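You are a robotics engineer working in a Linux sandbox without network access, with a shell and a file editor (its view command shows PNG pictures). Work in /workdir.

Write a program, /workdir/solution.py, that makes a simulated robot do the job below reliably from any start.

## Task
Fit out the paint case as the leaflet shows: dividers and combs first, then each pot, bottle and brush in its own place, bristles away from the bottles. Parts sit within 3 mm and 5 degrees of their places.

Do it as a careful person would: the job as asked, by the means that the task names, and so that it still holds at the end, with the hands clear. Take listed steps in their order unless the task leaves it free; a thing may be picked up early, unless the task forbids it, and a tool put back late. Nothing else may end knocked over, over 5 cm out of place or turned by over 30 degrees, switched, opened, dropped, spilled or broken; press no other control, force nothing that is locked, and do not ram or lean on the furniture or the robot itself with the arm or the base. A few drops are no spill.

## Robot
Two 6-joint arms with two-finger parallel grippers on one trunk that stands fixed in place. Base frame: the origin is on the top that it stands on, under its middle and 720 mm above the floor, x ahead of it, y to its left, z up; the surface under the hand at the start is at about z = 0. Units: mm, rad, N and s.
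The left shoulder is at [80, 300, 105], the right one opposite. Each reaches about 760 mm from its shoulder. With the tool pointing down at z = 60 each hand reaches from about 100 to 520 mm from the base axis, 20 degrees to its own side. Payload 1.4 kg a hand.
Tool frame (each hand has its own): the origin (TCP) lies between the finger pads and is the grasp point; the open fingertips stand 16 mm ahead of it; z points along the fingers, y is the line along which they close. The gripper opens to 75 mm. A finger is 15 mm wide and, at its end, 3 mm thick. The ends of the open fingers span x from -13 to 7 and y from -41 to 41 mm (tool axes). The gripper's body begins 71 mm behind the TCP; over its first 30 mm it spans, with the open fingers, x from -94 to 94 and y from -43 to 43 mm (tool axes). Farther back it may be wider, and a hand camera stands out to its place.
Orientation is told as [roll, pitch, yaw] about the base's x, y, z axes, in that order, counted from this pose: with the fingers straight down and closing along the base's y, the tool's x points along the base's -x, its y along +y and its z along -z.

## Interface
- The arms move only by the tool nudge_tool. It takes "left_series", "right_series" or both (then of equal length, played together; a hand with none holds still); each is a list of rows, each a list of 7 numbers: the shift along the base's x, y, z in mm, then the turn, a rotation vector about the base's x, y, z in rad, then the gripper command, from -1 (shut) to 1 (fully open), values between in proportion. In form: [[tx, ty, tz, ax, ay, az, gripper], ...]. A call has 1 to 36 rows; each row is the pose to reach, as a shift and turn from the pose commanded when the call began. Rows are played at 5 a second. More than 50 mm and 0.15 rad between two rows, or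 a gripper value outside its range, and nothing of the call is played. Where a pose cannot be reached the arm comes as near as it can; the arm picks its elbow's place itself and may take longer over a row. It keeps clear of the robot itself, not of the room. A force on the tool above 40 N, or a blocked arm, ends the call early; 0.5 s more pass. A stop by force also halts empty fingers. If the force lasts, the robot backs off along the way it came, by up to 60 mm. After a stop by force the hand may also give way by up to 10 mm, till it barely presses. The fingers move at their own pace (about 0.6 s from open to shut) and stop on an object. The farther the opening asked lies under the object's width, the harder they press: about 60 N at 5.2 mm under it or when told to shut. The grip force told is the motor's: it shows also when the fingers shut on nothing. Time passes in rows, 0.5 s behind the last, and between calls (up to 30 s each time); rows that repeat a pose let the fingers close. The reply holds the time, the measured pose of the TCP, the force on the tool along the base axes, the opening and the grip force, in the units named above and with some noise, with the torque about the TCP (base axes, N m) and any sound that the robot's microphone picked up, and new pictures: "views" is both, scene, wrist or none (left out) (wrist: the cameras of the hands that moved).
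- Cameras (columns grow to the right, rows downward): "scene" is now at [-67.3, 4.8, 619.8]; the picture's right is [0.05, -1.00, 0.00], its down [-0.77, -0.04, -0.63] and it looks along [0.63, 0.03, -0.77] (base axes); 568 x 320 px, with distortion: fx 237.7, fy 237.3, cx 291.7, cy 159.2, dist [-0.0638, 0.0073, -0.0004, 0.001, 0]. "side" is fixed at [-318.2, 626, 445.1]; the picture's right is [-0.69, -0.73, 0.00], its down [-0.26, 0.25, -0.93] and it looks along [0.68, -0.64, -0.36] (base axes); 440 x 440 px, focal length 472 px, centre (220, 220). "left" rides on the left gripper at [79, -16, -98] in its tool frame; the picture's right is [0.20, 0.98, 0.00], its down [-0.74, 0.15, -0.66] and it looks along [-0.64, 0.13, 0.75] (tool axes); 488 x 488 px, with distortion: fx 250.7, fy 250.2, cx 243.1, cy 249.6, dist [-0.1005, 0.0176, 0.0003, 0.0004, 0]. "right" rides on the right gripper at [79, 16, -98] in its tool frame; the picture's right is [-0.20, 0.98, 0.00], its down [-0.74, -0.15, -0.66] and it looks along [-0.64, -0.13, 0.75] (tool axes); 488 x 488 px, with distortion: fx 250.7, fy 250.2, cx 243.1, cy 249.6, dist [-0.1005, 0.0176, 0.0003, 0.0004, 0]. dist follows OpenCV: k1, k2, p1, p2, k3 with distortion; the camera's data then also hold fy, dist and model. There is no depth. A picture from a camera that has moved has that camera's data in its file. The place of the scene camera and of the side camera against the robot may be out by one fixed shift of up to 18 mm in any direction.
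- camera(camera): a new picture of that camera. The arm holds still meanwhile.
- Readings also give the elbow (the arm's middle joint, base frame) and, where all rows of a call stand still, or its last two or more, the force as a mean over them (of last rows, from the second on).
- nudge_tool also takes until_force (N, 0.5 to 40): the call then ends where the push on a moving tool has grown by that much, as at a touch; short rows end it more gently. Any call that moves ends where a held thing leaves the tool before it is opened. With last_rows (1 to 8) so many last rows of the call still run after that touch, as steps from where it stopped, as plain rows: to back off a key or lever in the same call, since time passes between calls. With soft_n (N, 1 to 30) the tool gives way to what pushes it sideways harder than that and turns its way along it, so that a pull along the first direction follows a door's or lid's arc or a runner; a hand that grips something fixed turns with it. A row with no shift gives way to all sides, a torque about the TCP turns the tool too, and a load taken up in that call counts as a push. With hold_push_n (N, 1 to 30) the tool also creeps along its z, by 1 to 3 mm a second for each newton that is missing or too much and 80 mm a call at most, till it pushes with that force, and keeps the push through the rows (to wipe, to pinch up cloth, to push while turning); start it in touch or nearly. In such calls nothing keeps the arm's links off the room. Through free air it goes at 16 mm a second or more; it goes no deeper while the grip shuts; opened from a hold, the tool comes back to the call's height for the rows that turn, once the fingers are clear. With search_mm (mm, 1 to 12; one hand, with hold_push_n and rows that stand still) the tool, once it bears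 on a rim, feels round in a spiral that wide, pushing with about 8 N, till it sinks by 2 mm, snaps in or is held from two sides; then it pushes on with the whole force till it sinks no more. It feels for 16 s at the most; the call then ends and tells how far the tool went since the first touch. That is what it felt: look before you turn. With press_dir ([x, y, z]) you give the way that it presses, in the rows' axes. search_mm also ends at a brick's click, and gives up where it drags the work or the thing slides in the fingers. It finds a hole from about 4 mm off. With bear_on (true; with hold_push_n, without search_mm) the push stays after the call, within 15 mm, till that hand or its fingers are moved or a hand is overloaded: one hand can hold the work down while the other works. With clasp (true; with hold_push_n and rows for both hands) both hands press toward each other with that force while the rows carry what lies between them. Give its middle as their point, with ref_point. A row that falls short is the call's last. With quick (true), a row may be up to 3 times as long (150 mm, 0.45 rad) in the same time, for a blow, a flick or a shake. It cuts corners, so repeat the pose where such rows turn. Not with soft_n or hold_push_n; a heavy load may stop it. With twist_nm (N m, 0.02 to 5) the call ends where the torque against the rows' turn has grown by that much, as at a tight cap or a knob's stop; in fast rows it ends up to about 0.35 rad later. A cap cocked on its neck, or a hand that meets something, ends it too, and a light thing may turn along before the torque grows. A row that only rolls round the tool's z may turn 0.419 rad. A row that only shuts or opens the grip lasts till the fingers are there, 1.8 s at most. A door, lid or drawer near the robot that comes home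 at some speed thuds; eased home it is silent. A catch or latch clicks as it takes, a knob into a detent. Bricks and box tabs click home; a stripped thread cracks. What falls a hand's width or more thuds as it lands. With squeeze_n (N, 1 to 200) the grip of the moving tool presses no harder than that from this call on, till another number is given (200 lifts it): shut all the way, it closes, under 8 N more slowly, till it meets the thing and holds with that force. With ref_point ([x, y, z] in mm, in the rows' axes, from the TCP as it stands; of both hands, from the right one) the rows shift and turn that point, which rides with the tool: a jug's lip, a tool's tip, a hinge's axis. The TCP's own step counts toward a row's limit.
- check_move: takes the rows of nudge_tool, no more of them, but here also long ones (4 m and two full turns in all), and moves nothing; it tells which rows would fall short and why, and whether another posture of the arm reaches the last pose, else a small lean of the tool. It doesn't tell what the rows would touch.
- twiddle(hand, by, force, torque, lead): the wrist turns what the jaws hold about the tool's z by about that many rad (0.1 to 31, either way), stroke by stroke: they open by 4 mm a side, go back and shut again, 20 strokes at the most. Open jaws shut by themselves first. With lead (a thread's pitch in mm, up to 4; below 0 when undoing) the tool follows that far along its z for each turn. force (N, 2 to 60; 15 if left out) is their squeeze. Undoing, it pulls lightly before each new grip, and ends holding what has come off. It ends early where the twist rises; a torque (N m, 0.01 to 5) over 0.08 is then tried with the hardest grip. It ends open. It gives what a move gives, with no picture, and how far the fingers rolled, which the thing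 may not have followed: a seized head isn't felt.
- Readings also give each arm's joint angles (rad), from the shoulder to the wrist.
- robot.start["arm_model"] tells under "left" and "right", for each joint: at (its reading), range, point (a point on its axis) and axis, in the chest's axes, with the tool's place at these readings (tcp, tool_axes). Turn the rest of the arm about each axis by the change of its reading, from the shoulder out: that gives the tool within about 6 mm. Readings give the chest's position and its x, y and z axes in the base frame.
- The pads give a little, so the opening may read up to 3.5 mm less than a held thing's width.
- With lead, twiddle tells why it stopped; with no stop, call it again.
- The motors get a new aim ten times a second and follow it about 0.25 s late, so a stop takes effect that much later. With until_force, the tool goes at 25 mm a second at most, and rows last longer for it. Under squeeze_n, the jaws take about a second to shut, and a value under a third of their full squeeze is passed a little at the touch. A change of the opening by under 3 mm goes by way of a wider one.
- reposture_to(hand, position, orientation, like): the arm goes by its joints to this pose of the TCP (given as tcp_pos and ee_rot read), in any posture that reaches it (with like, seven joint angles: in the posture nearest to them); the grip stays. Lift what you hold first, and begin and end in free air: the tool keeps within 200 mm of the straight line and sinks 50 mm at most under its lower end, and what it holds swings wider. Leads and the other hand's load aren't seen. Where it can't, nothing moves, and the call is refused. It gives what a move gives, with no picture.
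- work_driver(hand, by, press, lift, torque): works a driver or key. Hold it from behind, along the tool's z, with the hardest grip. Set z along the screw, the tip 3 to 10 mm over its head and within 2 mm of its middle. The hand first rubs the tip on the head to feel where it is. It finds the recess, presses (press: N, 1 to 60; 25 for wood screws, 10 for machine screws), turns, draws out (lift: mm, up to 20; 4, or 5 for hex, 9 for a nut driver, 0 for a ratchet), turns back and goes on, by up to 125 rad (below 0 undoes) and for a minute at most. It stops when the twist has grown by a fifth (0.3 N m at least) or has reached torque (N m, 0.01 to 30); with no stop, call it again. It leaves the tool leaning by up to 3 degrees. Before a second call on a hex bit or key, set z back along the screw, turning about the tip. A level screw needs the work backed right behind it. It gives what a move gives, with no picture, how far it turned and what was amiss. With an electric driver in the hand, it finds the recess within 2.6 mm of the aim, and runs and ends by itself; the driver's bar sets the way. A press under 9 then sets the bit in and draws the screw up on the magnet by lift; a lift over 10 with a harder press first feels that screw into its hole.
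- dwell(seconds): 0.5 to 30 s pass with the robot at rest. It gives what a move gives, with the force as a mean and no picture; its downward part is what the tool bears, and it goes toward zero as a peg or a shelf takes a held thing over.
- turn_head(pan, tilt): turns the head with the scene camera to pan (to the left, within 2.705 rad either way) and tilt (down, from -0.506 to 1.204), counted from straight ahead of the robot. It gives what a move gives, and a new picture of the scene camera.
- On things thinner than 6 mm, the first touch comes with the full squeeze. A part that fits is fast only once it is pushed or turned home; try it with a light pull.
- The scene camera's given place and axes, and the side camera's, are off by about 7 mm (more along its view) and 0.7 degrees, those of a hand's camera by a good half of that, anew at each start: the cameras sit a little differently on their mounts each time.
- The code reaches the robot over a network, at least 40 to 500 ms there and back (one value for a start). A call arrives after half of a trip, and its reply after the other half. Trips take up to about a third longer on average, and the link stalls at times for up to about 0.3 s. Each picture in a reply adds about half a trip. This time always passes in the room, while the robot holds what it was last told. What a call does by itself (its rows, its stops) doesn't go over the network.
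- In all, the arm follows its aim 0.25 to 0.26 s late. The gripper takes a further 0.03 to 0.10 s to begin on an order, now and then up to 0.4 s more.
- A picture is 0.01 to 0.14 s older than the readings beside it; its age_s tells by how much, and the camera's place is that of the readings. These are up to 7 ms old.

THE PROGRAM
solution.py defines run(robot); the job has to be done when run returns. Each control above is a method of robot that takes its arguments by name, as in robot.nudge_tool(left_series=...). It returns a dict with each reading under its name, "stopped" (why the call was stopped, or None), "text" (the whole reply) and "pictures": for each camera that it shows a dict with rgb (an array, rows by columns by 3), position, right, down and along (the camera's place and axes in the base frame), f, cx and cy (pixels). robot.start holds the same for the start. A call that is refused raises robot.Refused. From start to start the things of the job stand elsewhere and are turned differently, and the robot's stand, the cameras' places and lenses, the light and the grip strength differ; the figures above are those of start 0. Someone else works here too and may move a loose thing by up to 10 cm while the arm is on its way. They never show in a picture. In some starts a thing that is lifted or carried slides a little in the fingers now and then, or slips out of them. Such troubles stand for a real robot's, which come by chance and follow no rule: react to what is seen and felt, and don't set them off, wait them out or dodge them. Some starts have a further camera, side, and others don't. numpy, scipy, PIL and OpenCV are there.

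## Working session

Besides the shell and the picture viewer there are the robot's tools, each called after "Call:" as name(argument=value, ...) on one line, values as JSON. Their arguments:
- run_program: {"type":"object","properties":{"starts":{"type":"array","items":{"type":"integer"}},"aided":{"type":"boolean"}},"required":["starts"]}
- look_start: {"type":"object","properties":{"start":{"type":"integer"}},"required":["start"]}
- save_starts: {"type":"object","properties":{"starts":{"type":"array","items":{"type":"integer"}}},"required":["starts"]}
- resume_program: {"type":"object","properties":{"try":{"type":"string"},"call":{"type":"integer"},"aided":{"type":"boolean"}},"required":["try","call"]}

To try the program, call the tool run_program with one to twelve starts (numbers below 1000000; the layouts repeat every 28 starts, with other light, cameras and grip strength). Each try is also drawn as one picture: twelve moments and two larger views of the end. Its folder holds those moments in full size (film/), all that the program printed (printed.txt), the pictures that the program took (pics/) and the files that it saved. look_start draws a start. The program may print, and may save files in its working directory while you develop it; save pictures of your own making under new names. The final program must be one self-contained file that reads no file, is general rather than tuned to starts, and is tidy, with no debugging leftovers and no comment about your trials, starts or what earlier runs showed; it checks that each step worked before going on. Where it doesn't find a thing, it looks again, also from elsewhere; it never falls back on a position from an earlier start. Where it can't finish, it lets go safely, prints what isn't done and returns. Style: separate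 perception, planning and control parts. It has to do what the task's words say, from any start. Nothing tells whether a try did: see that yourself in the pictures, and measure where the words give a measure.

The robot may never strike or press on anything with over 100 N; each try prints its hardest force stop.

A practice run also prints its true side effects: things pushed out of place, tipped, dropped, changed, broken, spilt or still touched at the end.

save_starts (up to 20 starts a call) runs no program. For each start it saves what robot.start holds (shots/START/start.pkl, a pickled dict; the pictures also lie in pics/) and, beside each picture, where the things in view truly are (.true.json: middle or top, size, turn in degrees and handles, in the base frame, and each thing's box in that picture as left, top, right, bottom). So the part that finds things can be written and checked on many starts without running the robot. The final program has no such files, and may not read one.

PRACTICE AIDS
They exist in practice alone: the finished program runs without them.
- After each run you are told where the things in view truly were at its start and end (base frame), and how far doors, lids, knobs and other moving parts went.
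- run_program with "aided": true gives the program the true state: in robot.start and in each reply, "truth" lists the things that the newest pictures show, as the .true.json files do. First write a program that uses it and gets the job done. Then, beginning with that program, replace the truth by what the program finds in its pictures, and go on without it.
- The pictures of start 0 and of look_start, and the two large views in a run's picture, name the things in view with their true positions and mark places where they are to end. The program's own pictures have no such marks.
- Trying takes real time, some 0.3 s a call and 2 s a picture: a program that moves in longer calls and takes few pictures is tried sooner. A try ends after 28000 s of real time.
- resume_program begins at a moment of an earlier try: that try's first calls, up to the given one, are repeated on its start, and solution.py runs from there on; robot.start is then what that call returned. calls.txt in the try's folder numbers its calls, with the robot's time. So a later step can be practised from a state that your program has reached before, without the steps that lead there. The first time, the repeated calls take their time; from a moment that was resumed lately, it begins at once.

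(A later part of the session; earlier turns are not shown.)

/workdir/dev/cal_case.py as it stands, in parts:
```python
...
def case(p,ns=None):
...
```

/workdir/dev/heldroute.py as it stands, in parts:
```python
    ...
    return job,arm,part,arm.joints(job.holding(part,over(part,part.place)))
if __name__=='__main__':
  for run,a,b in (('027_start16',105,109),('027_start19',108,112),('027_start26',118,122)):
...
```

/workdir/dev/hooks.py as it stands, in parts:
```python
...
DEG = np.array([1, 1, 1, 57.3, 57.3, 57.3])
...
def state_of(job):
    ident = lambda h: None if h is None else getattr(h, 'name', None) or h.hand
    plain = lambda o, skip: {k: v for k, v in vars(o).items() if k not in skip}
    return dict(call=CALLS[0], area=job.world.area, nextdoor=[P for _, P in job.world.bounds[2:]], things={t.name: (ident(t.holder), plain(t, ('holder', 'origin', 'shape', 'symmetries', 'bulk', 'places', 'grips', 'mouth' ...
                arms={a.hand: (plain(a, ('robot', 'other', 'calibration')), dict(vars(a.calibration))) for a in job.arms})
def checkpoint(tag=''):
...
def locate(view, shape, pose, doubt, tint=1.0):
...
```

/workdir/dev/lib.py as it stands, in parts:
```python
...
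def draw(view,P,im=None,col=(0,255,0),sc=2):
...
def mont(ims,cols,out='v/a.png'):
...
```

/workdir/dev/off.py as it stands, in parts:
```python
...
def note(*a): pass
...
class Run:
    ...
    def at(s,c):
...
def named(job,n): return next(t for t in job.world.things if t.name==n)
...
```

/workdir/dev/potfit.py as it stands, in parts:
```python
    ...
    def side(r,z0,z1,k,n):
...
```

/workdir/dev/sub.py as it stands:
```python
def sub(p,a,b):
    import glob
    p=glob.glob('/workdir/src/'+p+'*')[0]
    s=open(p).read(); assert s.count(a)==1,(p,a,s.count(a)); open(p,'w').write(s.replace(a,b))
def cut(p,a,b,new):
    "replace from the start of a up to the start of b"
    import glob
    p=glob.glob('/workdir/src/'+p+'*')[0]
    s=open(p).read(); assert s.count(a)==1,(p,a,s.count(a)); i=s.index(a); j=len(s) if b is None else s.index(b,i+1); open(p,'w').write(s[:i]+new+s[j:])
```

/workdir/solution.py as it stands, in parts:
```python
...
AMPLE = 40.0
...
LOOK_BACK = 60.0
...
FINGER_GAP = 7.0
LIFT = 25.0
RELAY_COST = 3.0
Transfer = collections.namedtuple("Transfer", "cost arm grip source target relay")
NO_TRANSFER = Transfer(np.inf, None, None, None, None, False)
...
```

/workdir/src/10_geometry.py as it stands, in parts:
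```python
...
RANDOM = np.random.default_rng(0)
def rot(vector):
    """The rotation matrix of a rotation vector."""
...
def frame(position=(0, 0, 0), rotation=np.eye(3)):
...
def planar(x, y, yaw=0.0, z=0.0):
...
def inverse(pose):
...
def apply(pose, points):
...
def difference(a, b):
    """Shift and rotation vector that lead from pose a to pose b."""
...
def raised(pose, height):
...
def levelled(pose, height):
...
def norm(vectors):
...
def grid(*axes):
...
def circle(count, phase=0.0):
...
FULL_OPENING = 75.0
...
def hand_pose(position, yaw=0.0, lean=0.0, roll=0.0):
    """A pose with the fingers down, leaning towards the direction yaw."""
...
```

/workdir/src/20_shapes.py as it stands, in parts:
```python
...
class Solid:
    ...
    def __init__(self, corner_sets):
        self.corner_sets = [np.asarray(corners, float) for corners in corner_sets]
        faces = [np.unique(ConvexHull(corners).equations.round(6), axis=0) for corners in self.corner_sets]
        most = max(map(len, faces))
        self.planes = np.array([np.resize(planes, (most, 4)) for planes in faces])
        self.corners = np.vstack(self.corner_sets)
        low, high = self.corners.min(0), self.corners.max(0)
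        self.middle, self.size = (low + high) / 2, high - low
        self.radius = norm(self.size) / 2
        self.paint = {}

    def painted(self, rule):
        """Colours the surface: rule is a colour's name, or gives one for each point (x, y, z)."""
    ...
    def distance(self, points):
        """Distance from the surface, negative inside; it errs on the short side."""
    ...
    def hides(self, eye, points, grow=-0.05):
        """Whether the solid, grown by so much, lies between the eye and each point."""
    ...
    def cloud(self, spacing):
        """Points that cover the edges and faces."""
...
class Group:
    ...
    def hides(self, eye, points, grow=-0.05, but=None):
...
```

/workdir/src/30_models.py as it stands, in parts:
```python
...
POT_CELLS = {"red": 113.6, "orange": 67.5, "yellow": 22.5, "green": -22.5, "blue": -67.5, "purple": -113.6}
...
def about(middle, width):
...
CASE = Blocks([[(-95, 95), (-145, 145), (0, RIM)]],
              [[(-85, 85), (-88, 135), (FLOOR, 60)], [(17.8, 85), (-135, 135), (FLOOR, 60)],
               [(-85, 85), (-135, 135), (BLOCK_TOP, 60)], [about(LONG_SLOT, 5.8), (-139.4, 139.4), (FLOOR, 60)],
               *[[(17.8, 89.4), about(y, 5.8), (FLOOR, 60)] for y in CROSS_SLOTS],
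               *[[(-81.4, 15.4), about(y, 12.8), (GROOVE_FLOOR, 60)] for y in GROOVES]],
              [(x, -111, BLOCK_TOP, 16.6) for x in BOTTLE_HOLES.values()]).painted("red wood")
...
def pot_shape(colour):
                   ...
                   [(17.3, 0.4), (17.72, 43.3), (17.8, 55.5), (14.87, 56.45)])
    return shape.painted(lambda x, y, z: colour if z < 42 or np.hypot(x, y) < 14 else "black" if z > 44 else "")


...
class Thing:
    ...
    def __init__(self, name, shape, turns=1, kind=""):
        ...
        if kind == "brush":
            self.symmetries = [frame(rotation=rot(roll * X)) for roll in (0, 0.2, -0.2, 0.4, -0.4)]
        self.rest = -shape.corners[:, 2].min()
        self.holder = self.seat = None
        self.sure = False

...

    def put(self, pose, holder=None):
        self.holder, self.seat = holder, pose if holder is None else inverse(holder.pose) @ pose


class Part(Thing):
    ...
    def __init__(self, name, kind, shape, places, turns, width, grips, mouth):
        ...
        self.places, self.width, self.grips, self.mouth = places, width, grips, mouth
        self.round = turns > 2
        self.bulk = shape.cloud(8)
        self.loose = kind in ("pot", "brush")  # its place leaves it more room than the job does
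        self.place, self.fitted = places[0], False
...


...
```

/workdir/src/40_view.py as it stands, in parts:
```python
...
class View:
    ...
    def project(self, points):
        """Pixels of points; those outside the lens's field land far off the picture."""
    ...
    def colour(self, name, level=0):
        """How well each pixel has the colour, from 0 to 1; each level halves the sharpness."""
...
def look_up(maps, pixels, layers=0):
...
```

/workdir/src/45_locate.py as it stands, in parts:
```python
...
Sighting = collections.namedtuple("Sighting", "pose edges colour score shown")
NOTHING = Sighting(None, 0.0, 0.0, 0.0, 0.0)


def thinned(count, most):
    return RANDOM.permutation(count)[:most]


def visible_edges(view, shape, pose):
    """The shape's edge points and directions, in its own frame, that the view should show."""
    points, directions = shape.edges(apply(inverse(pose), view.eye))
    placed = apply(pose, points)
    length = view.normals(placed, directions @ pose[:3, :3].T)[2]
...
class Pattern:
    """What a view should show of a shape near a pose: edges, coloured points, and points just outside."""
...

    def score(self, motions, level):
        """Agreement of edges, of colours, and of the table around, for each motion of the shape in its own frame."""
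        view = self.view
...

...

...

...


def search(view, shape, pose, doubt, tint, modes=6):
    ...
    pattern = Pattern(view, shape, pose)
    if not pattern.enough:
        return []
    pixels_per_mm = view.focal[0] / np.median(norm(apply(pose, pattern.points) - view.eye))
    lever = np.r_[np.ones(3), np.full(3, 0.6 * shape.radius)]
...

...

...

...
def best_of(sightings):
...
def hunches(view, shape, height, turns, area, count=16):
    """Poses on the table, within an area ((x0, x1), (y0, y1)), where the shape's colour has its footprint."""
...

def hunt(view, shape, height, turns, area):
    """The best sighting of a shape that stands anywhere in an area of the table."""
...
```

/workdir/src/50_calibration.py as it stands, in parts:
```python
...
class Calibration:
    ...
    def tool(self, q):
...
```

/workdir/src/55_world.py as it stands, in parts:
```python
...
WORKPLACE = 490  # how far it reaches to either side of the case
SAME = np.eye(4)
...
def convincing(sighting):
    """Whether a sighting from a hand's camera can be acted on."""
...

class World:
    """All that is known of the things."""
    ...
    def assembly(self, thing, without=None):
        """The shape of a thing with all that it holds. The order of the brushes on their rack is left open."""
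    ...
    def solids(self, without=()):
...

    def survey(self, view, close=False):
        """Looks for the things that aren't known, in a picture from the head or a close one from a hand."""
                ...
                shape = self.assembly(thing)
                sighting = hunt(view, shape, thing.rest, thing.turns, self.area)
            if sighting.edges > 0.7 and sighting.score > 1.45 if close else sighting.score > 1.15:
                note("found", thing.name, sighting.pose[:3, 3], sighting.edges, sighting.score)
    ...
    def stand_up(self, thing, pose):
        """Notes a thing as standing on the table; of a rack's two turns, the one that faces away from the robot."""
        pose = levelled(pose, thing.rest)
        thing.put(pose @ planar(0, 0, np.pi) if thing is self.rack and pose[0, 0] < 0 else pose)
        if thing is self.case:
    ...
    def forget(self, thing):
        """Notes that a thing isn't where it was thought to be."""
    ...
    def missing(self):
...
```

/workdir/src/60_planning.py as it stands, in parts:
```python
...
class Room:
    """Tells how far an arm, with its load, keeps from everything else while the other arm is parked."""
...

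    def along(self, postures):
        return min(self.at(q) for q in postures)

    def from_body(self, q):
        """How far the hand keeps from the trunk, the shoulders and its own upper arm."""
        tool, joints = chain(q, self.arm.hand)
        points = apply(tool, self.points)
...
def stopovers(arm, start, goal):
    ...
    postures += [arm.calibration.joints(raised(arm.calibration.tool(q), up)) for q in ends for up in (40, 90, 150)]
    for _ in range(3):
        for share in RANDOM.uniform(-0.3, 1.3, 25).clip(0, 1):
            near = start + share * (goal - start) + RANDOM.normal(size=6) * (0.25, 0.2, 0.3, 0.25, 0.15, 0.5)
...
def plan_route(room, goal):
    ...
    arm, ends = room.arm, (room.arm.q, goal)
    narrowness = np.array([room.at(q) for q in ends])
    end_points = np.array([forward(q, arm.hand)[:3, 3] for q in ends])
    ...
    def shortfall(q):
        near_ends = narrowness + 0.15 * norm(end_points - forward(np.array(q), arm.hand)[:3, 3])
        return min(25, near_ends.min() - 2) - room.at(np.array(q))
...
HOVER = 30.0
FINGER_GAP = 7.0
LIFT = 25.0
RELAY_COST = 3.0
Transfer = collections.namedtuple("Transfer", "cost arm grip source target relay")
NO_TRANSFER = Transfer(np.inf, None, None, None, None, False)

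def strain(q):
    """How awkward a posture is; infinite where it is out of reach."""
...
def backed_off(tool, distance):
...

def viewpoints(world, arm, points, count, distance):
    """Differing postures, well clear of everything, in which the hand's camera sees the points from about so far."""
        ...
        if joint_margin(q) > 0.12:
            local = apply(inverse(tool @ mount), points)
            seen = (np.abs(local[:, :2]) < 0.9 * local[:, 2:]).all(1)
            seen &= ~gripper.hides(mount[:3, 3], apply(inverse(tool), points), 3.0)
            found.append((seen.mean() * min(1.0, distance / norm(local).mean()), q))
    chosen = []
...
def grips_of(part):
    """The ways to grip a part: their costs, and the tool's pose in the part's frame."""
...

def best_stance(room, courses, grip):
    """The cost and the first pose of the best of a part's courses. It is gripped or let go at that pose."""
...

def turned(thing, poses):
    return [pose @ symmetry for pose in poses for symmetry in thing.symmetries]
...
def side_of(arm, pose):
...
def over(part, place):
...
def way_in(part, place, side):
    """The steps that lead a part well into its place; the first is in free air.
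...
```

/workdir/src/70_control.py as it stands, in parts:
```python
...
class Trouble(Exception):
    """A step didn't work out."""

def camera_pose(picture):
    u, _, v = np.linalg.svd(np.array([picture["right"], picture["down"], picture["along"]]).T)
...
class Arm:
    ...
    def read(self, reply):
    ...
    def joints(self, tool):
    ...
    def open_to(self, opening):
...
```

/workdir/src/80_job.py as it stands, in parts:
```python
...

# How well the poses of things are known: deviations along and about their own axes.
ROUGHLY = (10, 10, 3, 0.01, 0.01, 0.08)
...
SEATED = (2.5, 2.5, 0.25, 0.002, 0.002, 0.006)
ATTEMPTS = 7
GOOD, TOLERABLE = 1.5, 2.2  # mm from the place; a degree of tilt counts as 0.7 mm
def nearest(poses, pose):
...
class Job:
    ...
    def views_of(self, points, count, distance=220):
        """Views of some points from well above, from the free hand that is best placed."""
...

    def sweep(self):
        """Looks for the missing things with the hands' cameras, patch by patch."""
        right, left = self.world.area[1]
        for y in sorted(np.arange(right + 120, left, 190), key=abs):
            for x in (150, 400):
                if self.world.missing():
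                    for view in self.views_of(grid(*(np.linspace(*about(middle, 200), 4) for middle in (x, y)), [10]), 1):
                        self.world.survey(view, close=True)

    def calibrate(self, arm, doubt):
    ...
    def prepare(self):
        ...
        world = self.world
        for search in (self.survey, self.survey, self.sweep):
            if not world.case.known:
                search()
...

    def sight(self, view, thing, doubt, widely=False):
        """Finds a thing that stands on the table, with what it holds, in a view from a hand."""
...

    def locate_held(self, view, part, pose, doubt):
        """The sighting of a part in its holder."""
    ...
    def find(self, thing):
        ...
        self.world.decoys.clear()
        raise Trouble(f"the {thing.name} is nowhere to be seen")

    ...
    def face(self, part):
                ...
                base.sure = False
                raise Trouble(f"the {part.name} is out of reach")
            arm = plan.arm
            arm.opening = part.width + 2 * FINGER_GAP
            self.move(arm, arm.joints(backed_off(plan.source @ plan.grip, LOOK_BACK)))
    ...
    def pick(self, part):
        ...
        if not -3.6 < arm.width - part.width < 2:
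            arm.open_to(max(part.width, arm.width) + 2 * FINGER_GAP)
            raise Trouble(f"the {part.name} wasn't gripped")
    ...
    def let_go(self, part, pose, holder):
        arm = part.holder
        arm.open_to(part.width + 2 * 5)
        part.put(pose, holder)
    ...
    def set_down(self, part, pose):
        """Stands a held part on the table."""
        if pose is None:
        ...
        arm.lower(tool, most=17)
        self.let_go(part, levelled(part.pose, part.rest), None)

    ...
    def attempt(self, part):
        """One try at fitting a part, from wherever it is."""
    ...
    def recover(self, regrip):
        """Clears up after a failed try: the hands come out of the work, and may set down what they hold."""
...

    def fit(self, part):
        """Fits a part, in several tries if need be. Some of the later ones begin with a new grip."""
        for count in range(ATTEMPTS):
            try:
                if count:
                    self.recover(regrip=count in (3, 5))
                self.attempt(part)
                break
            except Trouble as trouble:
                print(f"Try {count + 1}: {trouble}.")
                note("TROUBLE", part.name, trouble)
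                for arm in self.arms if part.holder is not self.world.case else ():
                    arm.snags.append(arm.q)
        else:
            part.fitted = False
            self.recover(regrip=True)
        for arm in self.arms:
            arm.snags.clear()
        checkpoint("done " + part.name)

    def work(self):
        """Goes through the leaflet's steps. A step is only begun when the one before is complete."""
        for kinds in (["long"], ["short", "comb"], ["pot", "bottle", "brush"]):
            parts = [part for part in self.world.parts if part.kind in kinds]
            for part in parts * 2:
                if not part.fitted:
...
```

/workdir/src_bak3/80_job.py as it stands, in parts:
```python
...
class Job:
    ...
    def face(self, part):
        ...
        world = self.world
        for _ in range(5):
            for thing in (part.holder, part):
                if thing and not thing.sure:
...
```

```bash
cd /workdir; export OMP_NUM_THREADS=1 OPENBLAS_NUM_THREADS=1; cat > /tmp/ed.py <<'E'
exec(open('dev/sub.py').read())
# --- colour identity
sub('20','''        self.paint = {}

    def painted''','''        self.paint, self.twins = {}, ()  # the twins are the colours of things of the same shape

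    def painted''')
sub('20','''        self.paint = {}
        for shape, pose in members:''','''        self.paint, self.twins = {}, ()
        for shape, pose in members:''')
sub('30','''    return shape.painted(lambda x, y, z: colour if z < 42 or''','''    shape.twins = list(POT_CELLS)
    return shape.painted(lambda x, y, z: colour if z < 42 or''')
sub('45','''    def score(self, motions, level):''','''    def mistaken(self, twins):
        """Whether the colour of a twin shows more than the shape's own."""
        for name in set(self.paint) & set(twins):
            pixels = self.view.project(apply(self.pose, self.paint[name][1]))
            shares = {twin: look_up(self.view.colour(twin), pixels).mean() for twin in twins}
            return max(shares.values()) > shares[name] + 0.15
        return False

    def score(self, motions, level):''')
sub('45','''    if not pattern.enough:
        return NOTHING
    clear,''','''    if not pattern.enough or tint and pattern.mistaken(shape.twins):
        return NOTHING
    clear,''')
# --- fallen things
cut('45','def hunt(view',None,'''def likeliest(view, shape, poses, doubt, count):
    """The best sighting from the few most promising of many rough poses."""
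    def promise(pose):
        pattern = Pattern(view, shape, pose, 50)
        if not pattern.enough:
            return 0.0
        return sum(pattern.score(RANDOM.normal(size=(300, 6)) * doubt, 1)).max() + 0.7 * pattern.shown

    return best_of([locate(view, shape, pose, doubt) for pose in sorted(poses, key=promise, reverse=True)[:count]])


def hunt(view, shape, height, turns, area):
    """The best sighting of a shape that stands anywhere in an area of the table."""
    doubt = np.array([7, 7, 3, 0.008, 0.008, 0.1 if turns <= 2 else 0.001])
    return likeliest(view, shape, hunches(view, shape, height, turns, area), doubt, 4)


def hunt_fallen(view, shape, area):
    """The best sighting of a round shape that lies any way up in an area, on the table or on something."""
    spots = [apply(pose, shape.middle) for height in (-6, 16, 36) for pose in hunches(view, shape, height, 24, area, 2)]
    tilts = [tilt * axis for tilt, count in ((0, 1), (0.8, 6), (np.pi / 2, 10), (2.35, 5), (np.pi, 1)) for axis in circle(count)]
    poses = [frame(spot, rot(tilt)) @ frame(-shape.middle) for spot in spots for tilt in tilts]
    first = likeliest(view, shape, poses, np.array(FALLEN), 5)
    return first if first.pose is None else best_of([first, locate(view, shape, first.pose, FALLEN)])
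''')
sub('45','''NOTHING = Sighting(None, 0.0, 0.0, 0.0, 0.0)
''','''NOTHING = Sighting(None, 0.0, 0.0, 0.0, 0.0)

# How well the poses of things are known: deviations along and about their own axes.
ROUGHLY = (10, 10, 3, 0.01, 0.01, 0.08)
FALLEN = (7, 7, 7, 0.2, 0.2, 0.001)
IN_HAND = (6, 0.3, 7, 0.005, 0.12, 0.006)
IN_SLOT = (3, 1, 1, 0.08, 0.01, 0.02)
IN_PLACE = (2, 2, 3, 0.03, 0.03, 0.02)
NEAR_PLACE = (6, 6, 10, 0.12, 0.08, 0.08)
SEATED = (2.5, 2.5, 0.25, 0.002, 0.002, 0.006)
''')
cut('80','# How well the poses','ATTEMPTS = 7','')
E
python /tmp/ed.py
cat > dev/fallen.py <<'E'
exec(open('dev/off.py').read())
ims=[]
for run,name,calls in (('027_start18','blue',(432,435,439,447,450,454,465,468)),('027_start20','orange',(324,328,331,345,348,358,368,371)),('027_start23','blue',(593,597,600,612,616,625,635,639))):
    r=Run(run)
    for c in calls:
        job,arm,view=r.at(c); w=job.world; part=named(job,name+' pot')
        tr=[t for t in r.R[c]['truth'] if t['name']==name+' paint pot'][0]
        view.blinds+=w.solids(o for o in w.things if o is part or not (o.holder or o).sure)
        area=[about(m+d,300) for m,d in zip(tr['centre'][:2],(40,-30))]
        t=time.time(); s=hunt_fallen(view,part.shape,area); t=time.time()-t; u=hunt(view,part.shape,0,24,area)
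        if s.pose is None: print(run,c,'none'); continue
        print(run,c,'d%.0f'%norm(view.eye-tr['centre']),'e%.2f c%.2f s%.2f sh%.2f'%s[1:],apply(s.pose,part.shape.middle)-tr['centre'],'tilt %.0f/%d'%(np.degrees(np.arccos(s.pose[2,2])),tr['tilt']),'az %.0f'%np.degrees(np.arctan2(s.pose[1,2],s.pose[0,2])),'%.1fs'%t,'| upright e%.2f s%.2f'%(u.edges,u.score),flush=True)
        im=draw(view,apply(s.pose,visible_edges(view,part.shape,s.pose)[0]),sc=2); x,y=np.clip((view.project(np.array(tr['centre']))*2).astype(int),110,866); ims.append(im[y-110:y+110,x-110:x+110])
mont(ims,8)
E
python dev/fallen.py
```

```text
027_start18 432 d318 e0.92 c0.78 s1.98 sh0.98 [ 7.26 -4.09 -2.55] tilt 89/90 az -20 7.5s | upright e0.56 s0.80
027_start18 435 d337 e0.86 c0.84 s1.84 sh0.85 [  1.91 -11.75  -4.5 ] tilt 88/90 az -16 7.3s | upright e0.27 s0.66
027_start18 439 d257 e0.85 c0.87 s2.08 sh1.00 [ 5.07 -1.58 -2.05] tilt 89/90 az -20 7.2s | upright e0.35 s0.94
027_start18 447 d205 e0.85 c0.88 s1.93 sh1.00 [ 5.61  3.81 -6.52] tilt 89/90 az -21 6.1s | upright e0.27 s0.77
027_start18 450 d198 e0.80 c0.77 s1.85 sh1.00 [ 3.01  0.72 -2.64] tilt 89/90 az -21 7.5s | upright e0.30 s0.74
027_start18 454 d210 e0.92 c0.87 s2.15 sh1.00 [ 5.48 -0.82 -5.65] tilt 90/90 az -20 7.3s | upright e0.38 s1.15
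027_start18 465 d381 e0.70 c0.62 s1.46 sh0.64 [-20.03   6.77   2.15] tilt 109/90 az -53 7.4s | upright e0.30 s0.53
027_start18 468 d293 e0.88 c0.80 s1.78 sh0.85 [ 2.73 -0.8  -0.02] tilt 90/90 az -19 9.1s | upright e0.43 s0.79
027_start20 324 d229 e0.90 c0.57 s1.49 sh0.74 [ 2.51 -0.84 -1.52] tilt 89/90 az 84 9.1s | upright e0.46 s0.89
027_start20 328 d218 e0.88 c0.79 s1.73 sh0.71 [ 1.74 -0.1  -1.6 ] tilt 87/90 az 82 8.3s | upright e0.41 s0.76
027_start20 331 d174 e0.50 c0.73 s1.16 sh0.65 [ 25.95 127.64   4.56] tilt 128/90 az 48 8.0s | upright e0.38 s0.66
027_start20 345 d419 e0.76 c0.24 s1.00 sh0.45 [-14.35  -7.12   3.9 ] tilt 173/90 az 78 7.8s | upright e0.61 s0.90
027_start20 348 d254 e0.84 c0.60 s1.49 sh0.87 [141.21 112.56   9.49] tilt 163/90 az -179 7.0s | upright e0.74 s1.06
027_start20 358 none
027_start20 368 d282 e0.95 c0.44 s1.35 sh0.56 [ 1.4 -0.3 -3.9] tilt 90/90 az 84 7.6s | upright e0.44 s0.42
027_start20 371 d197 e0.93 c0.58 s1.61 sh0.63 [ 0.87 -2.59 -3.66] tilt 90/90 az 83 6.0s | upright e0.30 s0.50
027_start23 593 d252 e0.98 c0.81 s1.93 sh0.74 [ 2.52 -4.41 -1.66] tilt 55/56 az -91 7.0s | upright e0.53 s0.89
027_start23 597 d198 e0.96 c0.70 s1.87 sh0.95 [ 4.93 -2.58 -0.8 ] tilt 55/56 az -92 7.3s | upright e0.32 s0.45
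027_start23 600 d225 e0.94 c0.75 s1.92 sh0.94 [ 4.27 -4.04 -0.54] tilt 53/56 az -94 8.1s | upright e0.32 s0.53
027_start23 612 none
027_start23 616 d201 e0.93 c0.60 s1.64 sh0.92 [ 4.27 -2.29  0.38] tilt 55/56 az -92 8.9s | upright e0.60 s0.42
027_start23 625 none
027_start23 635 d229 e0.90 c0.65 s1.81 sh0.92 [ 2.47 -2.29 -2.27] tilt 55/56 az -91 8.5s | upright e0.30 s0.46
027_start23 639 d290 e0.89 c0.56 s1.30 sh0.63 [ 4.93 -2.87 -0.95] tilt 55/56 az -94 8.4s | upright e0.64 s0.54
```

View /workdir/v/a.png

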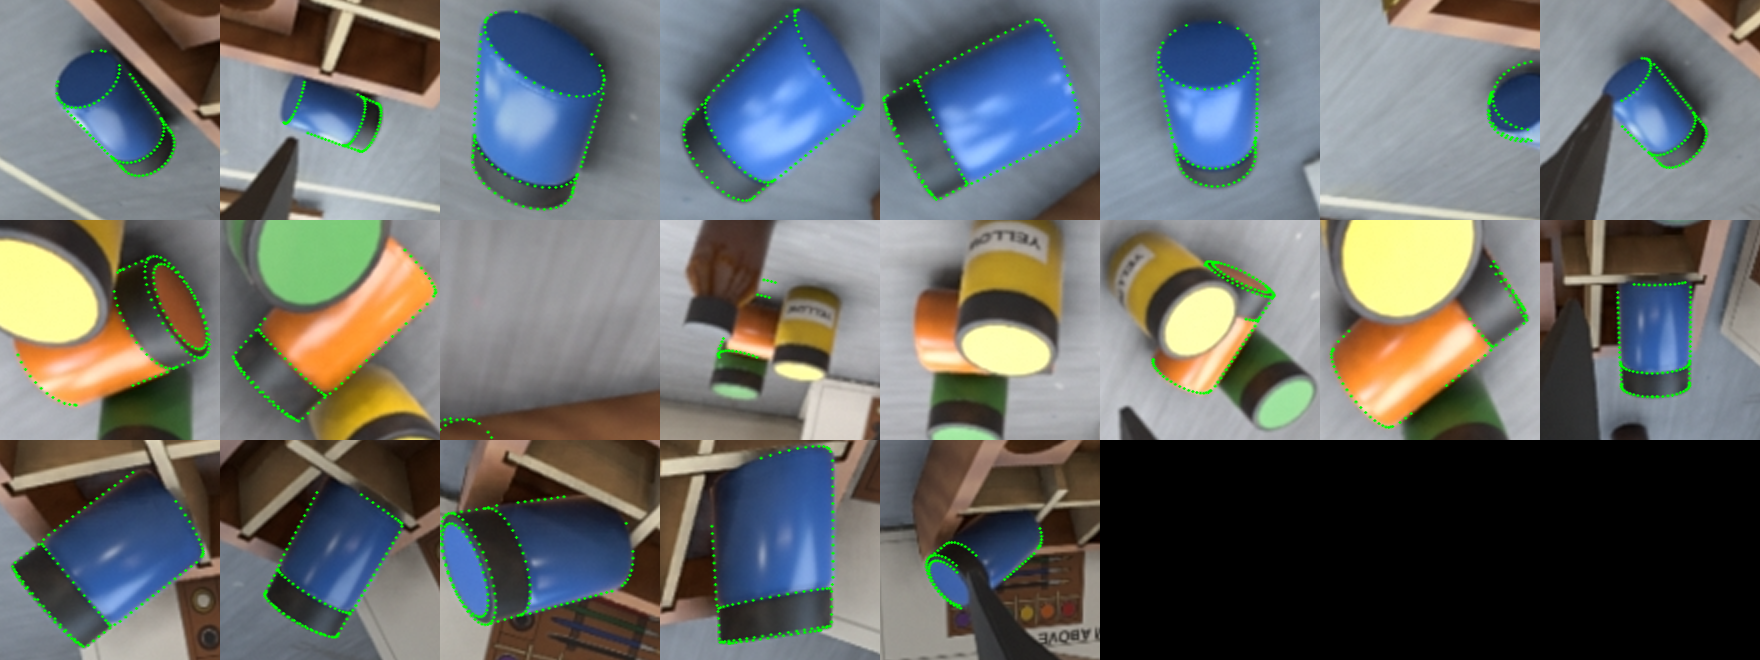

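```bash
cd /workdir; export OMP_NUM_THREADS=1 OPENBLAS_NUM_THREADS=1; cat > /tmp/ed.py <<'E'
exec(open('dev/sub.py').read())
# --- things
sub('30','''        self.rest = -shape.corners[:, 2].min()
''','''        self.round, self.rest, self.bulk = turns > 2, -shape.corners[:, 2].min(), shape.cloud(8)
''')
sub('30','''        self.round = turns > 2
        self.bulk = shape.cloud(8)
''','''        self.opening = width + (10 if kind == "brush" else 14)  # of the fingers, as they come for it
''')
sub('30','''    def put(self, pose, holder=None):''','''    def fallen(self, pose):
        """Whether, in this pose, it is a round thing that doesn't stand on the table."""
        return self.round and (pose[2, 2] < 0.95 or pose[2, 3] > self.rest + 9)

    def put(self, pose, holder=None):''')
# --- world
sub('55','''class World:''','''def striking(sighting):
    """Whether it is good enough for a thing that might be anywhere."""
    return sighting.edges > 0.7 and sighting.score > 1.45


class World:''')
sub('55','''    def survey(self, view, close=False):''','''    def clashes(self, thing, pose):
        """Whether a thing in this pose would stick well into another that is sure."""
        others = self.solids(other for other in self.things if thing in (other, other.holder) or not other.sure)
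        inside = [shape.distance(apply(inverse(own) @ pose, thing.bulk)) < -2.5 for shape, own in others]
        return np.any(inside, 0).mean() > 0.08

    def seek(self, view, thing, area):
        """The best sighting of a thing anywhere in an area, in a view from a hand."""
        sightings = [hunt(view, self.assembly(thing), thing.rest, thing.turns, area)]
        if thing.round and not striking(sightings[0]):
            sightings += [seen for seen in [hunt_fallen(view, thing.shape, area)] if striking(seen) and seen.edges > 0.8]
        return best_of([seen for seen in sightings if seen.pose is not None and not self.clashes(thing, seen.pose)])

    def survey(self, view, close=False):''')
sub('55','''                sighting = hunt(view, shape, thing.rest, thing.turns, self.area)
            if sighting.edges > 0.7 and sighting.score > 1.45 if close else sighting.score > 1.15:''','''                sighting = self.seek(view, thing, self.area) if close else hunt(view, shape, thing.rest, thing.turns, self.area)
            if striking(sighting) if close else sighting.score > 1.15:''')
sub('55','''        pose = levelled(pose, thing.rest)
''','''        pose = pose if thing.fallen(pose) else levelled(pose, thing.rest)
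''')
# --- job
cut('80','    def sight(self','    def locate_held','''    def sight(self, view, thing, widely=False):
        """Finds a thing that rests on the table, with what it holds, in a view from a hand."""
        world = self.world
        shape, fixed = world.assembly(thing), view.blinds
        view.blinds = fixed + world.solids(other for other in world.things
                                           if thing in (other, other.holder) or not (other.holder or other).sure)
        expected = (thing.pose, FALLEN) if thing.fallen(thing.pose) else (levelled(thing.pose, thing.rest), ROUGHLY)
        sighting = locate(view, shape, *expected)
        if convincing(sighting) and not thing.sure and world.clashes(thing, sighting.pose):
            sighting = NOTHING
        if widely or not convincing(sighting):
            sighting = best_of([sighting, world.seek(view, thing, [about(middle, 300) for middle in thing.pose[:2, 3]])])
        view.blinds = fixed
        if convincing(sighting):
            thing.put(nearest(turned(thing, [sighting.pose]), thing.pose))
        return convincing(sighting)

''')
import re,glob
p=glob.glob('src/80*')[0]; s=open(p).read(); s=re.sub(r'(self\.sight\(view, [\w.]+), ROUGHLY',r'\1',s); open(p,'w').write(s)
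sub('80','''    def sweep(self):
        """Looks for the missing things with the hands' cameras, patch by patch."""
        right, left = self.world.area[1]
        for y in sorted(np.arange(right + 120, left, 190), key=abs):
            for x in (150, 400):
                if self.world.missing():
                    for view in self.views_of(grid(*(np.linspace(*about(middle, 200), 4) for middle in (x, y)), [10]), 1):
                        self.world.survey(view, close=True)
''','''    def sweep(self, first=(300, 0)):
        """Looks for the missing things with the hands' cameras, patch by patch, outward from a point."""
        right, left = self.world.area[1]
        for patch in sorted(grid((150, 400), np.arange(right + 120, left, 190)), key=lambda patch: norm(patch - first)):
            if self.world.missing():
                for view in self.views_of(grid(*(np.linspace(*about(middle, 200), 4) for middle in patch), [10]), 1):
                    self.world.survey(view, close=True)
''')
sub('80','''        for search in (self.survey, self.survey, self.sweep):
            self.world.forget(thing)''','''        sweep = functools.partial(self.sweep, thing.pose[:2, 3]) if thing.known else self.sweep
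        for search in (self.survey, self.survey, sweep):
            self.world.forget(thing)''')
sub('80','raise Trouble(f"the {thing.name} is nowhere to be seen")','raise Impasse(f"the {thing.name} is nowhere to be seen")')
sub('80','raise Trouble(f"the {part.name} is out of reach")','raise Impasse(f"the {part.name} is out of reach")')
sub('70','''def camera_pose''','''class Impasse(Trouble):
    """A step didn't work out, and is unlikely to as things stand."""


def camera_pose''')
cut('80','    def fit(self, part)','    def work(self)','''    def fit(self, part):
        """Fits a part, in several tries if need be. Some of the later ones begin with a new grip."""
        troubles = []
        while len(troubles) < ATTEMPTS and sum(isinstance(trouble, Impasse) for trouble in troubles) < 2:
            try:
                if troubles:
                    self.recover(regrip=len(troubles) in (2, 4, 6))
                self.attempt(part)
                break
            except Trouble as trouble:
                troubles.append(trouble)
                print(f"Try {len(troubles)}: {trouble}.")
                note("TROUBLE", part.name, trouble)
                for arm in self.arms if part.holder is not self.world.case else ():
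                    arm.snags.append(arm.q)
        else:
            part.fitted = False
            self.recover(regrip=True)
        for arm in self.arms:
            arm.snags.clear()
        checkpoint("done " + part.name)

''')
sub('80','for part in parts * 2:','for part in parts * 3:')
sub('80','''        for _ in range(3):
            if part.holder not in self.arms:''','''        for _ in range(5):
            if part.holder not in self.arms:''')
sub('80','arm.opening = part.width + 2 * FINGER_GAP','arm.opening = part.opening')
sub('80','arm.open_to(max(part.width, arm.width) + 2 * FINGER_GAP)','arm.open_to(min(part.opening + max(0, arm.width - part.width), FULL_OPENING))')
sub('80','arm.open_to(part.width + 2 * 5)','arm.open_to(0.25 * part.width + 0.75 * part.opening)')
sub('80','self.let_go(part, levelled(part.pose, part.rest), None)','self.let_go(part, frame((*part.pose[:2, 3], pose[2, 3]), pose[:3, :3]), None)')
sub('80','"""Stands a held part on the table."""','"""Brings a held part to rest on the table."""')
# --- planning
sub('60','FINGER_GAP = 7.0\n','')
sub('60','RELAY_COST = 3.0\n','RELAY_COST = 3.0\nLYING = frame(rotation=rot(np.pi / 2 * Y))\n')
cut('60','def best_stance','def turned','''def righting_grips():
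    """Ways to grip a fallen pot or bottle, from any side."""
    return [(0.02 * abs(z - 36), backed_off(hand_pose((0, 0, z), 0, lean), 5))
            for z in (16, 26, 36, 44) for lean in np.linspace(-2.4, 2.4, 33)]


def narrowness(clear):
    return 0.04 * max(0.0, 8 - clear) ** 2 if clear >= 0.2 else np.inf


def best_stance(room, courses, grip, wanted=None):
    """The cost and the first pose of the best of a part's courses. It is gripped or let go at that pose.

    At the course's last pose, the hand's camera should see the points that are wanted.
    """
    arm, rated = room.arm, []
    for course in courses:
        tools = [pose @ grip for pose in course]
        if tools[0][2, 2] < -0.3 and strain(arm.calibration.joints(tools[0])) < np.inf:
            postures = [arm.calibration.joints(tool) for tool in (backed_off(tools[0], LOOK_BACK), *tools)]
            cost = max(map(strain, postures))
            if cost < np.inf:
                for snag in arm.snags:
                    cost += max(0.0, 1.5 - 3 * norm(postures[:2] - snag).min())
                    cost += 0.7 * (norm(difference(arm.calibration.tool(snag), tools[0])[:3]) < 90)
                if wanted is not None:
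                    cost += 4 * max(0.0, 0.5 - in_field(tools[-1] @ arm.calibration.mount, wanted).mean())
                rated.append((cost, course[0], postures))
    best = (np.inf, None)
    for cost, pose, postures in sorted(rated, key=lambda row: row[0]):
        if cost >= best[0]:
            break
        cost += narrowness(room.along([postures[1], postures[0], *postures[2:], *np.linspace(*postures[:2], 5)[2:4]]))
        if cost < best[0]:
            cost += 0.03 * max(0.0, 54 - min(map(room.from_body, postures[:2])))
            best = min(best, (cost, pose), key=lambda row: row[0])
    return best


def fittest(ways, stance):
    """The few best of the ways (cost, arm, grip) to take a stance, each with the stance's cost and pose."""
    rated = [(cost + own, arm, grip, pose) for cost, arm, grip in ways for own, pose in [stance(arm, grip)]]
    return sorted((way for way in rated if way[0] < np.inf), key=lambda way: way[0])[:6]


class MovePlanner:
    """Chooses the arm, the grip and the stances that bring a part to its place, or to a spot on the way."""

    def __init__(self, world, arms, part):
        self.world, self.arms, self.part, case = world, arms, part, world.case.pose
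        self.rooms = {arm: Room(world, arm, part.opening, without=[part]) for arm in arms}
        self.ways = sorted(((cost, arm, grip) for arm in arms for cost, grip in grips_of(part)), key=lambda way: way[0])
        self.entries = {arm: [case @ [place, way_in(part, place, side_of(arm, case @ place))[0].poses[0], over(part, place)]
                              for place in turned(part, [part.place])] for arm in arms}
        self.landmarks = apply(case, CASE.edge_points[::20])

    def standing(self, arm, grip, pose=None):
        """The best stance at the part, where it is or in another pose."""
        poses = turned(self.part, [self.part.pose if pose is None else pose])
        return best_stance(self.rooms[arm], [(own, raised(own, LIFT)) for own in poses], grip)

    def fitting(self, arm, grip):
        return best_stance(self.rooms[arm], self.entries[arm], grip, self.landmarks)

    def direct(self):
        best = NO_TRANSFER
        for cost, arm, grip in self.ways:
            taking, source = self.standing(arm, grip) if cost < best.cost else (np.inf, None)
            if cost + taking < best.cost:
                leaving, target = self.fitting(arm, grip)
                if cost + taking + leaving < best.cost:
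                    best = Transfer(cost + taking + leaving, arm, grip, source, target, False)
        return best

    def above_table(self, ways):
        """Those of the ways that suit the part as it stands on the table."""
        def clear(room, grip):
            return (apply(grip, room.points)[:, 2] - room.radii).min() + self.part.rest

        return [(cost, arm, grip) for cost, arm, grip in ways if clear(self.rooms[arm], grip) > 0.3 + 5 * self.part.round]

    def relay(self, ways, takers, attitude=SAME):
        """A transfer in one of the ways to a free spot, where the part rests in an attitude and the takers can grip it."""
        part, givers = self.part, fittest(ways, self.standing)
        if not givers or not takers:
            return NO_TRANSFER

        def rough(spot, cost, arm, grip, _):
            tools = [raised(spot @ turn @ grip, 50) for turn in part.symmetries[::1 + part.turns // 8]]
            return cost + min([np.inf] + [strain(arm.calibration.joints(tool)) for tool in tools if tool[2, 2] < -0.55])

        spots = sorted(free_spots(self.world, part, 150, attitude),
                       key=lambda spot: sum(min(rough(spot, *way) for way in group) for group in (givers, takers)))
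        best = NO_TRANSFER
        for count, spot in enumerate(spots[:30]):
            if count >= 6 and best.arm:
                break
            onward = min(cost + self.standing(arm, grip, spot)[0] for cost, arm, grip, _ in takers)
            for cost, arm, grip, source in givers:
                leaving, target = self.standing(arm, grip, spot) if cost + onward < best.cost else (np.inf, None)
                if cost + leaving + onward < best.cost:
                    best = Transfer(cost + leaving + onward, arm, grip, source, target, True)
        return best

    def righting(self, takers):
        """A transfer that stands a fallen part up, or else lays it where that can be done."""
        ways = [(cost, arm, grip) for arm in self.arms for cost, grip in righting_grips()]
        upright = self.above_table(ways)
        standing_up = self.relay(upright, takers)
        slanted = [(*way, None) for way in upright if way[0] < 0.01 and way[2][2, 2] > -0.75]
        laying = NO_TRANSFER if standing_up.cost < RELAY_COST + 2 else self.relay(ways, slanted, LYING)
        return laying if laying.cost + 2 * RELAY_COST < standing_up.cost else standing_up

    def best(self):
        direct = self.direct()
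        if direct.cost < RELAY_COST + 1:
            return direct
        ways = self.above_table(self.ways)
        takers = fittest(ways, self.fitting)
        relay = self.righting(takers) if self.part.fallen(self.part.pose) else self.relay(ways, takers)
        return relay if relay.cost + RELAY_COST < direct.cost else direct


def plan_setting_down(world, part):
    """A free spot on the table, near the hand, where the held part can be stood or else laid; or None."""
    planner, stances = MovePlanner(world, [part.holder], part), []
    for attitude in (SAME, LYING)[:1 + part.round]:
        for spot in sorted(free_spots(world, part, 150, attitude), key=lambda spot: norm(difference(part.pose, spot)[:2])):
            stances.append(planner.standing(part.holder, part.grip, spot))
            if sum(cost < np.inf for cost, _ in stances) == 15:
                break
        if any(cost < np.inf for cost, _ in stances):
            return min(stances, key=lambda stance: stance[0])[1]
    return None


def free_spots(world, part, count, attitude):
    """Poses on the table in which the part would rest well clear of all else."""
    solids = [(shape, inverse(pose)) for shape, pose in [*world.solids([part]), *world.bounds]]
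    right, left = np.clip((-330, 480), *about(world.case.pose[1, 3], 2 * (WORKPLACE - 130 - part.shape.radius)))
    height, spots = -apply(attitude, part.shape.corners)[:, 2].min(), []
    for x, y, yaw in RANDOM.uniform((120, right, -np.pi), (500, left, np.pi), (8 * count, 3)):
        pose = planar(x, y, yaw, height) @ attitude
        bulk = apply(pose, part.bulk[::max(1, len(part.bulk) // 30)])
        if len(spots) < count and all(shape.distance(apply(back, bulk)).min() > 35 for shape, back in solids):
            spots.append(pose)
    return spots


''')
sub('60','''            local = apply(inverse(tool @ mount), points)
            seen = (np.abs(local[:, :2]) < 0.9 * local[:, 2:]).all(1)
            seen &= ~gripper.hides(mount[:3, 3], apply(inverse(tool), points), 3.0)
            found.append((seen.mean() * min(1.0, distance / norm(local).mean()), q))''','''            seen = in_field(tool @ mount, points) & ~gripper.hides(mount[:3, 3], apply(inverse(tool), points), 3.0)
            found.append((seen.mean() * min(1.0, distance / norm(points - (tool @ mount)[:3, 3]).mean()), q))''')
sub('60','''def viewpoints(''','''def in_field(camera, points):
    local = apply(inverse(camera), points)
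    return (np.abs(local[:, :2]) < 0.9 * local[:, 2:]).all(1)


def viewpoints(''')
sub('60','''    narrowness = np.array([room.at(q) for q in ends])''','''    at_ends = np.array([room.at(q) for q in ends])''')
sub('60','near_ends = narrowness + 0.15','near_ends = at_ends + 0.15')
sub('60','''    def along(self, postures):
        return min(self.at(q) for q in postures)''','''    def along(self, postures):
        """The least room along postures, as far as the first that has none."""
        least = AMPLE
        for q in postures:
            least = min(least, self.at(q)) if least > 0 else least
        return least''')
E
python /tmp/ed.py; sed -i "s/'kind', 'round', 'rest', 'turns'/'kind', 'round', 'rest', 'turns', 'opening'/" dev/hooks.py
cat > dev/right.py <<'E'
exec(open('dev/off.py').read())
def lean_of(T): return np.degrees(np.arccos(-T[2,2]))
def show(job,part):
    for k in range(5):
        t=time.time(); p=MovePlanner(job.world,job.arms,part).best()
        if p.arm is None: print('   none %.0fs'%(time.time()-t)); return
        g=p.grip; print('   ',p.arm.hand,'%.1f'%p.cost,'relay' if p.relay else 'direct','grip',g[:3,3].round(),'lean %.2f'%np.arctan2(g[0,2],-g[2,2]),'take %.0f leave %.0f'%(lean_of(p.source@g),lean_of(p.target@g)),'to',p.target[:3,3].round(),'up %.1f'%p.target[2,2],'%.0fs'%(time.time()-t),flush=True)
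        if not p.relay: return
        part.put(p.target)
if __name__=='__main__':
  for run,name,c in (('027_start18','blue',439),('027_start20','orange',324),('027_start23','blue',593)):
    r=Run(run); job,arm,view=r.at(c); part=named(job,name+' pot')
    t=time.time(); print(run,job.sight(view,part,True),part.pose[:3,2:].T,time.time()-t); pose=part.pose; show(job,part)
    if name=='orange':
        for n in ('yellow pot','green pot'): o=named(job,n); o.put(job.world.case.pose@o.place,job.world.case)
        part.put(pose); show(job,part)
E
python dev/right.py
```

```text
027_start18 True [[  0.94  -0.34   0.02]
 [400.44 -23.84  15.49]] 9.673278570175171
    right 1.3 relay grip [-5.  0. 36.] lean 1.65 take 7 leave 5 to [263. -55.  18.] up 0.0 6s
    left 0.9 relay grip [ 3.  0. 40.] lean -0.75 take 47 leave 43 to [238. 308.   0.] up 1.0 12s
    left 0.5 direct grip [ 0.  0. 56.] lean 0.15 take 9 leave 9 to [440. 123.  12.] up 1.0 1s
027_start20 True [[   0.11    0.99    0.02]
 [ 375.44 -177.85   16.05]] 11.319494009017944
   none 5s
    right 0.8 relay grip [-5.  0. 36.] lean 1.50 take 3 leave 4 to [ 281. -120.   18.] up 0.0 6s
    left 1.5 relay grip [ 3.  0. 40.] lean -0.75 take 47 leave 43 to [207. 224.   0.] up 1.0 8s
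    left 0.6 direct grip [ 0.  0. 56.] lean 0.15 take 9 leave 8 to [454. 188.  13.] up 1.0 1s
027_start23 True [[  -0.02   -0.82    0.58]
 [ 432.02 -203.48   35.11]] 9.94058609008789
    right 0.8 direct grip [ 0.  0. 56.] lean 0.45 take 29 leave 26 to [ 430. -172.   12.] up 1.0 1s
```

```bash
cd /workdir; export OMP_NUM_THREADS=1 OPENBLAS_NUM_THREADS=1; cat > dev/inhand.py <<'E'
# first in-hand fits: wide against tight prior
exec(open('dev/off.py').read())
kinds=sys.argv[1].split(',')
for run in sys.argv[2:]:
    r=Run(run)
    for c in sorted(r.looks):
        h,st=r.looks[c]
        held=[n for n,(ho,v) in st['things'].items() if ho==h]
        if not held or not any(k in held[0] for k in kinds): continue
        job,arm,view=r.at(c); part=named(job,held[0])
        w=locate(view,part.shape,part.pose,IN_HAND,0); t=locate(view,part.shape,part.pose,(2.5,.3,2.5,.005,.015,.006),0)
        if w.pose is None or t.pose is None: print(run,c,'none'); continue
        tr=[x['tilt'] for x in r.R[c].get('truth',[]) if 'centre' in x and norm(np.array(x['centre'])-apply(part.pose,part.shape.middle))<25]
        f=lambda s:'e%.2f s%.2f %s tilt %.1f'%(s.edges,s.score,(difference(SAME,inverse(part.pose)@s.pose)*DEG)[[0,2,4]].round(1),np.degrees(np.arccos(s.pose[2,2])))
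        print(run[-2:],c,part.name,'W',f(w),'T',f(t),'true',tr,flush=True)
E
python dev/inhand.py comb 027_start{17,18,20,21,22,23,24,25,26,27}; python dev/inhand.py long 027_start23 | head -20
```

```text
17 247 comb 1 W e0.89 s0.84 [0.2 0.9 0.2] tilt 0.4 T e0.89 s0.84 [0.3 0.8 0.1] tilt 0.4 true [1]
17 268 comb 2 W e0.89 s0.85 [-0.2  1.6  0.3] tilt 0.5 T e0.90 s0.85 [-0.1  1.5  0.2] tilt 0.5 true [1]
18 244 comb 1 W e0.77 s0.77 [ 1.1 -1.1  1. ] tilt 1.3 T e0.77 s0.76 [ 1.3 -1.2  0.5] tilt 0.8 true [2]
18 265 comb 2 W e0.89 s0.84 [-0.6  0.9  0.2] tilt 0.3 T e0.89 s0.84 [-0.6  0.7  0.1] tilt 0.3 true [0]
20 256 comb 1 W e0.85 s0.84 [-1.1  1.   0.2] tilt 0.5 T e0.85 s0.84 [-1.   0.9  0.2] tilt 0.6 true [1]
20 275 comb 2 W e0.83 s0.87 [-0.   1.6  0.4] tilt 0.7 T e0.82 s0.86 [0.  1.5 0.2] tilt 0.6 true [1]
21 260 comb 1 W e0.90 s0.87 [0.9 1.1 0. ] tilt 0.2 T e0.90 s0.87 [0.9 1.1 0. ] tilt 0.2 true [0]
21 281 comb 2 W e0.91 s0.91 [ 0.2  0.5 -0.3] tilt 1.0 T e0.90 s0.90 [ 0.2  0.4 -0.2] tilt 0.9 true [1]
22 241 comb 1 W e0.91 s0.88 [-0.3 -0.8 -0.2] tilt 0.8 T e0.90 s0.88 [-0.3 -0.7 -0.2] tilt 0.9 true [1]
22 260 comb 2 W e0.85 s0.80 [-0.1  2.2  0.2] tilt 0.1 T e0.85 s0.80 [-0.   2.   0.1] tilt 0.2 true [0]
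23 361 comb 1 W e0.86 s0.88 [0.3 0.7 0. ] tilt 0.4 T e0.87 s0.88 [0.3 0.6 0. ] tilt 0.4 true [1]
23 390 comb 2 W e0.92 s0.94 [-0.   0.3  0.1] tilt 0.3 T e0.92 s0.94 [-0.   0.3  0.1] tilt 0.3 true [1]
24 246 comb 1 W e0.89 s0.89 [-0.4  1.1  0.1] tilt 0.7 T e0.89 s0.89 [-0.3  1.   0.1] tilt 0.7 true [1]
24 266 comb 2 W e0.79 s0.82 [-2.9  1.9  4.9] tilt 5.0 T e0.83 s0.80 [ 0.2  0.4 -0.5] tilt 0.5 true [0]
24 282 comb 2 W e0.78 s0.81 [ 0.4 -0.6 -0.7] tilt 1.0 T e0.80 s0.82 [-0.1 -0.1  0.2] tilt 0.7 true [5]
24 297 comb 2 W e0.82 s0.83 [-0.  -1.5 -0. ] tilt 0.9 T e0.80 s0.81 [-0.  -0.1  0.1] tilt 0.7 true [6]
24 314 comb 2 W e0.91 s0.87 [  7.9   5.2 -22.6] tilt 20.5 T e0.37 s0.37 [ 1.9  3.2 -0.1] tilt 2.6 true [21]
24 332 comb 2 W e0.90 s0.92 [-0.7  0.8  0.6] tilt 0.3 T e0.92 s0.93 [-0.6  0.8  0.5] tilt 0.2 true [1]
25 244 comb 1 W e0.90 s0.86 [-1.   1.1  0.1] tilt 0.3 T e0.89 s0.86 [-0.9  0.9  0.1] tilt 0.3 true [1]
25 269 comb 2 W e0.73 s0.83 [ 0.1 -0.6  0.4] tilt 0.6 T e0.73 s0.83 [ 0.2 -0.4  0.2] tilt 0.6 true [1]
26 250 comb 1 W e0.86 s0.87 [-0.3  2.  -0.4] tilt 0.8 T e0.87 s0.86 [-0.3  1.9 -0.3] tilt 0.7 true [1]
26 271 comb 2 W e0.91 s0.93 [-1.2  0.7 -0.2] tilt 0.3 T e0.91 s0.93 [-1.1  0.6 -0.2] tilt 0.3 true [1]
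27 287 comb 1 W e0.85 s0.88 [-0.1 -0.6  0.3] tilt 0.5 T e0.85 s0.88 [-0.  -0.4  0.1] tilt 0.5 true [1]
27 309 comb 2 W e0.91 s0.93 [0.  0.  0.4] tilt 0.5 T e0.91 s0.93 [0.1 0.2 0.1] tilt 0.5 true [1]
23 121 long divider W e0.97 s0.93 [ -2.3 -18.6   2.2] tilt 2.6 T e0.34 s0.33 [ 0.8  0.4 -0.1] tilt 0.6 true [3]
23 124 long divider W e0.95 s0.98 [-0.2 -0.4  0.2] tilt 1.4 T e0.94 s0.97 [-0.1 -0.2  0.1] tilt 1.2 true [1]
23 129 long divider W e0.95 s0.97 [-0.3 -0.3  0.2] tilt 12.0 T e0.95 s0.97 [-0.1 -0.1  0.1] tilt 12.0 true [12]
23 132 long divider W e0.98 s0.97 [-0.7 -1.2  1. ] tilt 4.8 T e0.98 s0.96 [-0.1 -0.6  0.4] tilt 4.6 true [5]
23 135 long divider W e0.97 s0.96 [-0.7 -1.8  1.5] tilt 5.0 T e0.94 s0.94 [ 0.3 -0.6  0.5] tilt 4.7 true [5]
23 138 long divider W e0.97 s0.96 [-0.1 -0.2  0.1] tilt 4.7 T e0.97 s0.96 [-0.1 -0.1  0.1] tilt 4.7 true [5]
23 141 long divider W e0.97 s0.95 [-0.2 -0.4  0.4] tilt 4.5 T e0.96 s0.95 [ 0.  -0.1  0.1] tilt 4.5 true [4]
23 144 long divider W e0.97 s0.96 [-0.8 -1.6  1.4] tilt 4.6 T e0.97 s0.96 [-0.  -0.6  0.5] tilt 4.4 true [4]
23 147 long divider W e0.73 s0.76 [-0.7 -1.9  1.7] tilt 4.9 T e0.66 s0.72 [ 0.3 -0.7  0.5] tilt 4.5 true [3]
23 151 long divider W e0.78 s0.81 [-0.3 -0.5  0.3] tilt 1.0 T e0.79 s0.81 [-0.1 -0.3  0.1] tilt 0.9 true [1]
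23 155 long divider W e0.82 s0.86 [ 0.2  0.6 -0.5] tilt 12.0 T e0.81 s0.86 [ 0.   0.4 -0.3] tilt 12.1 true [11]
23 158 long divider W e0.87 s0.88 [ 0.   0.5 -0.4] tilt 3.9 T e0.88 s0.88 [-0.1  0.3 -0.2] tilt 3.9 true [4]
23 161 long divider W e0.97 s0.95 [ 0.7  2.4 -2.1] tilt 1.9 T e0.97 s0.93 [-0.1  1.3 -1. ] tilt 0.9 true [3]
23 166 long divider W e0.96 s0.96 [ 1.9  6.5 -5.6] tilt 5.1 T e0.79 s0.76 [-1.   4.7 -1.1] tilt 0.9 true [6]
23 170 long divider W e0.95 s0.98 [0.  0.1 0. ] tilt 12.0 T e0.95 s0.98 [0.  0.1 0. ] tilt 12.0 true [12]
23 173 long divider W e0.95 s0.95 [ 0.1  0.1 -0.1] tilt 3.9 T e0.96 s0.96 [ 0.1  0.1 -0. ] tilt 3.9 true [4]
23 176 long divider W e0.98 s0.99 [ 0.1  0.1 -0.1] tilt 0.6 T e0.98 s0.99 [ 0.1  0.  -0. ] tilt 0.7 true [1]
```

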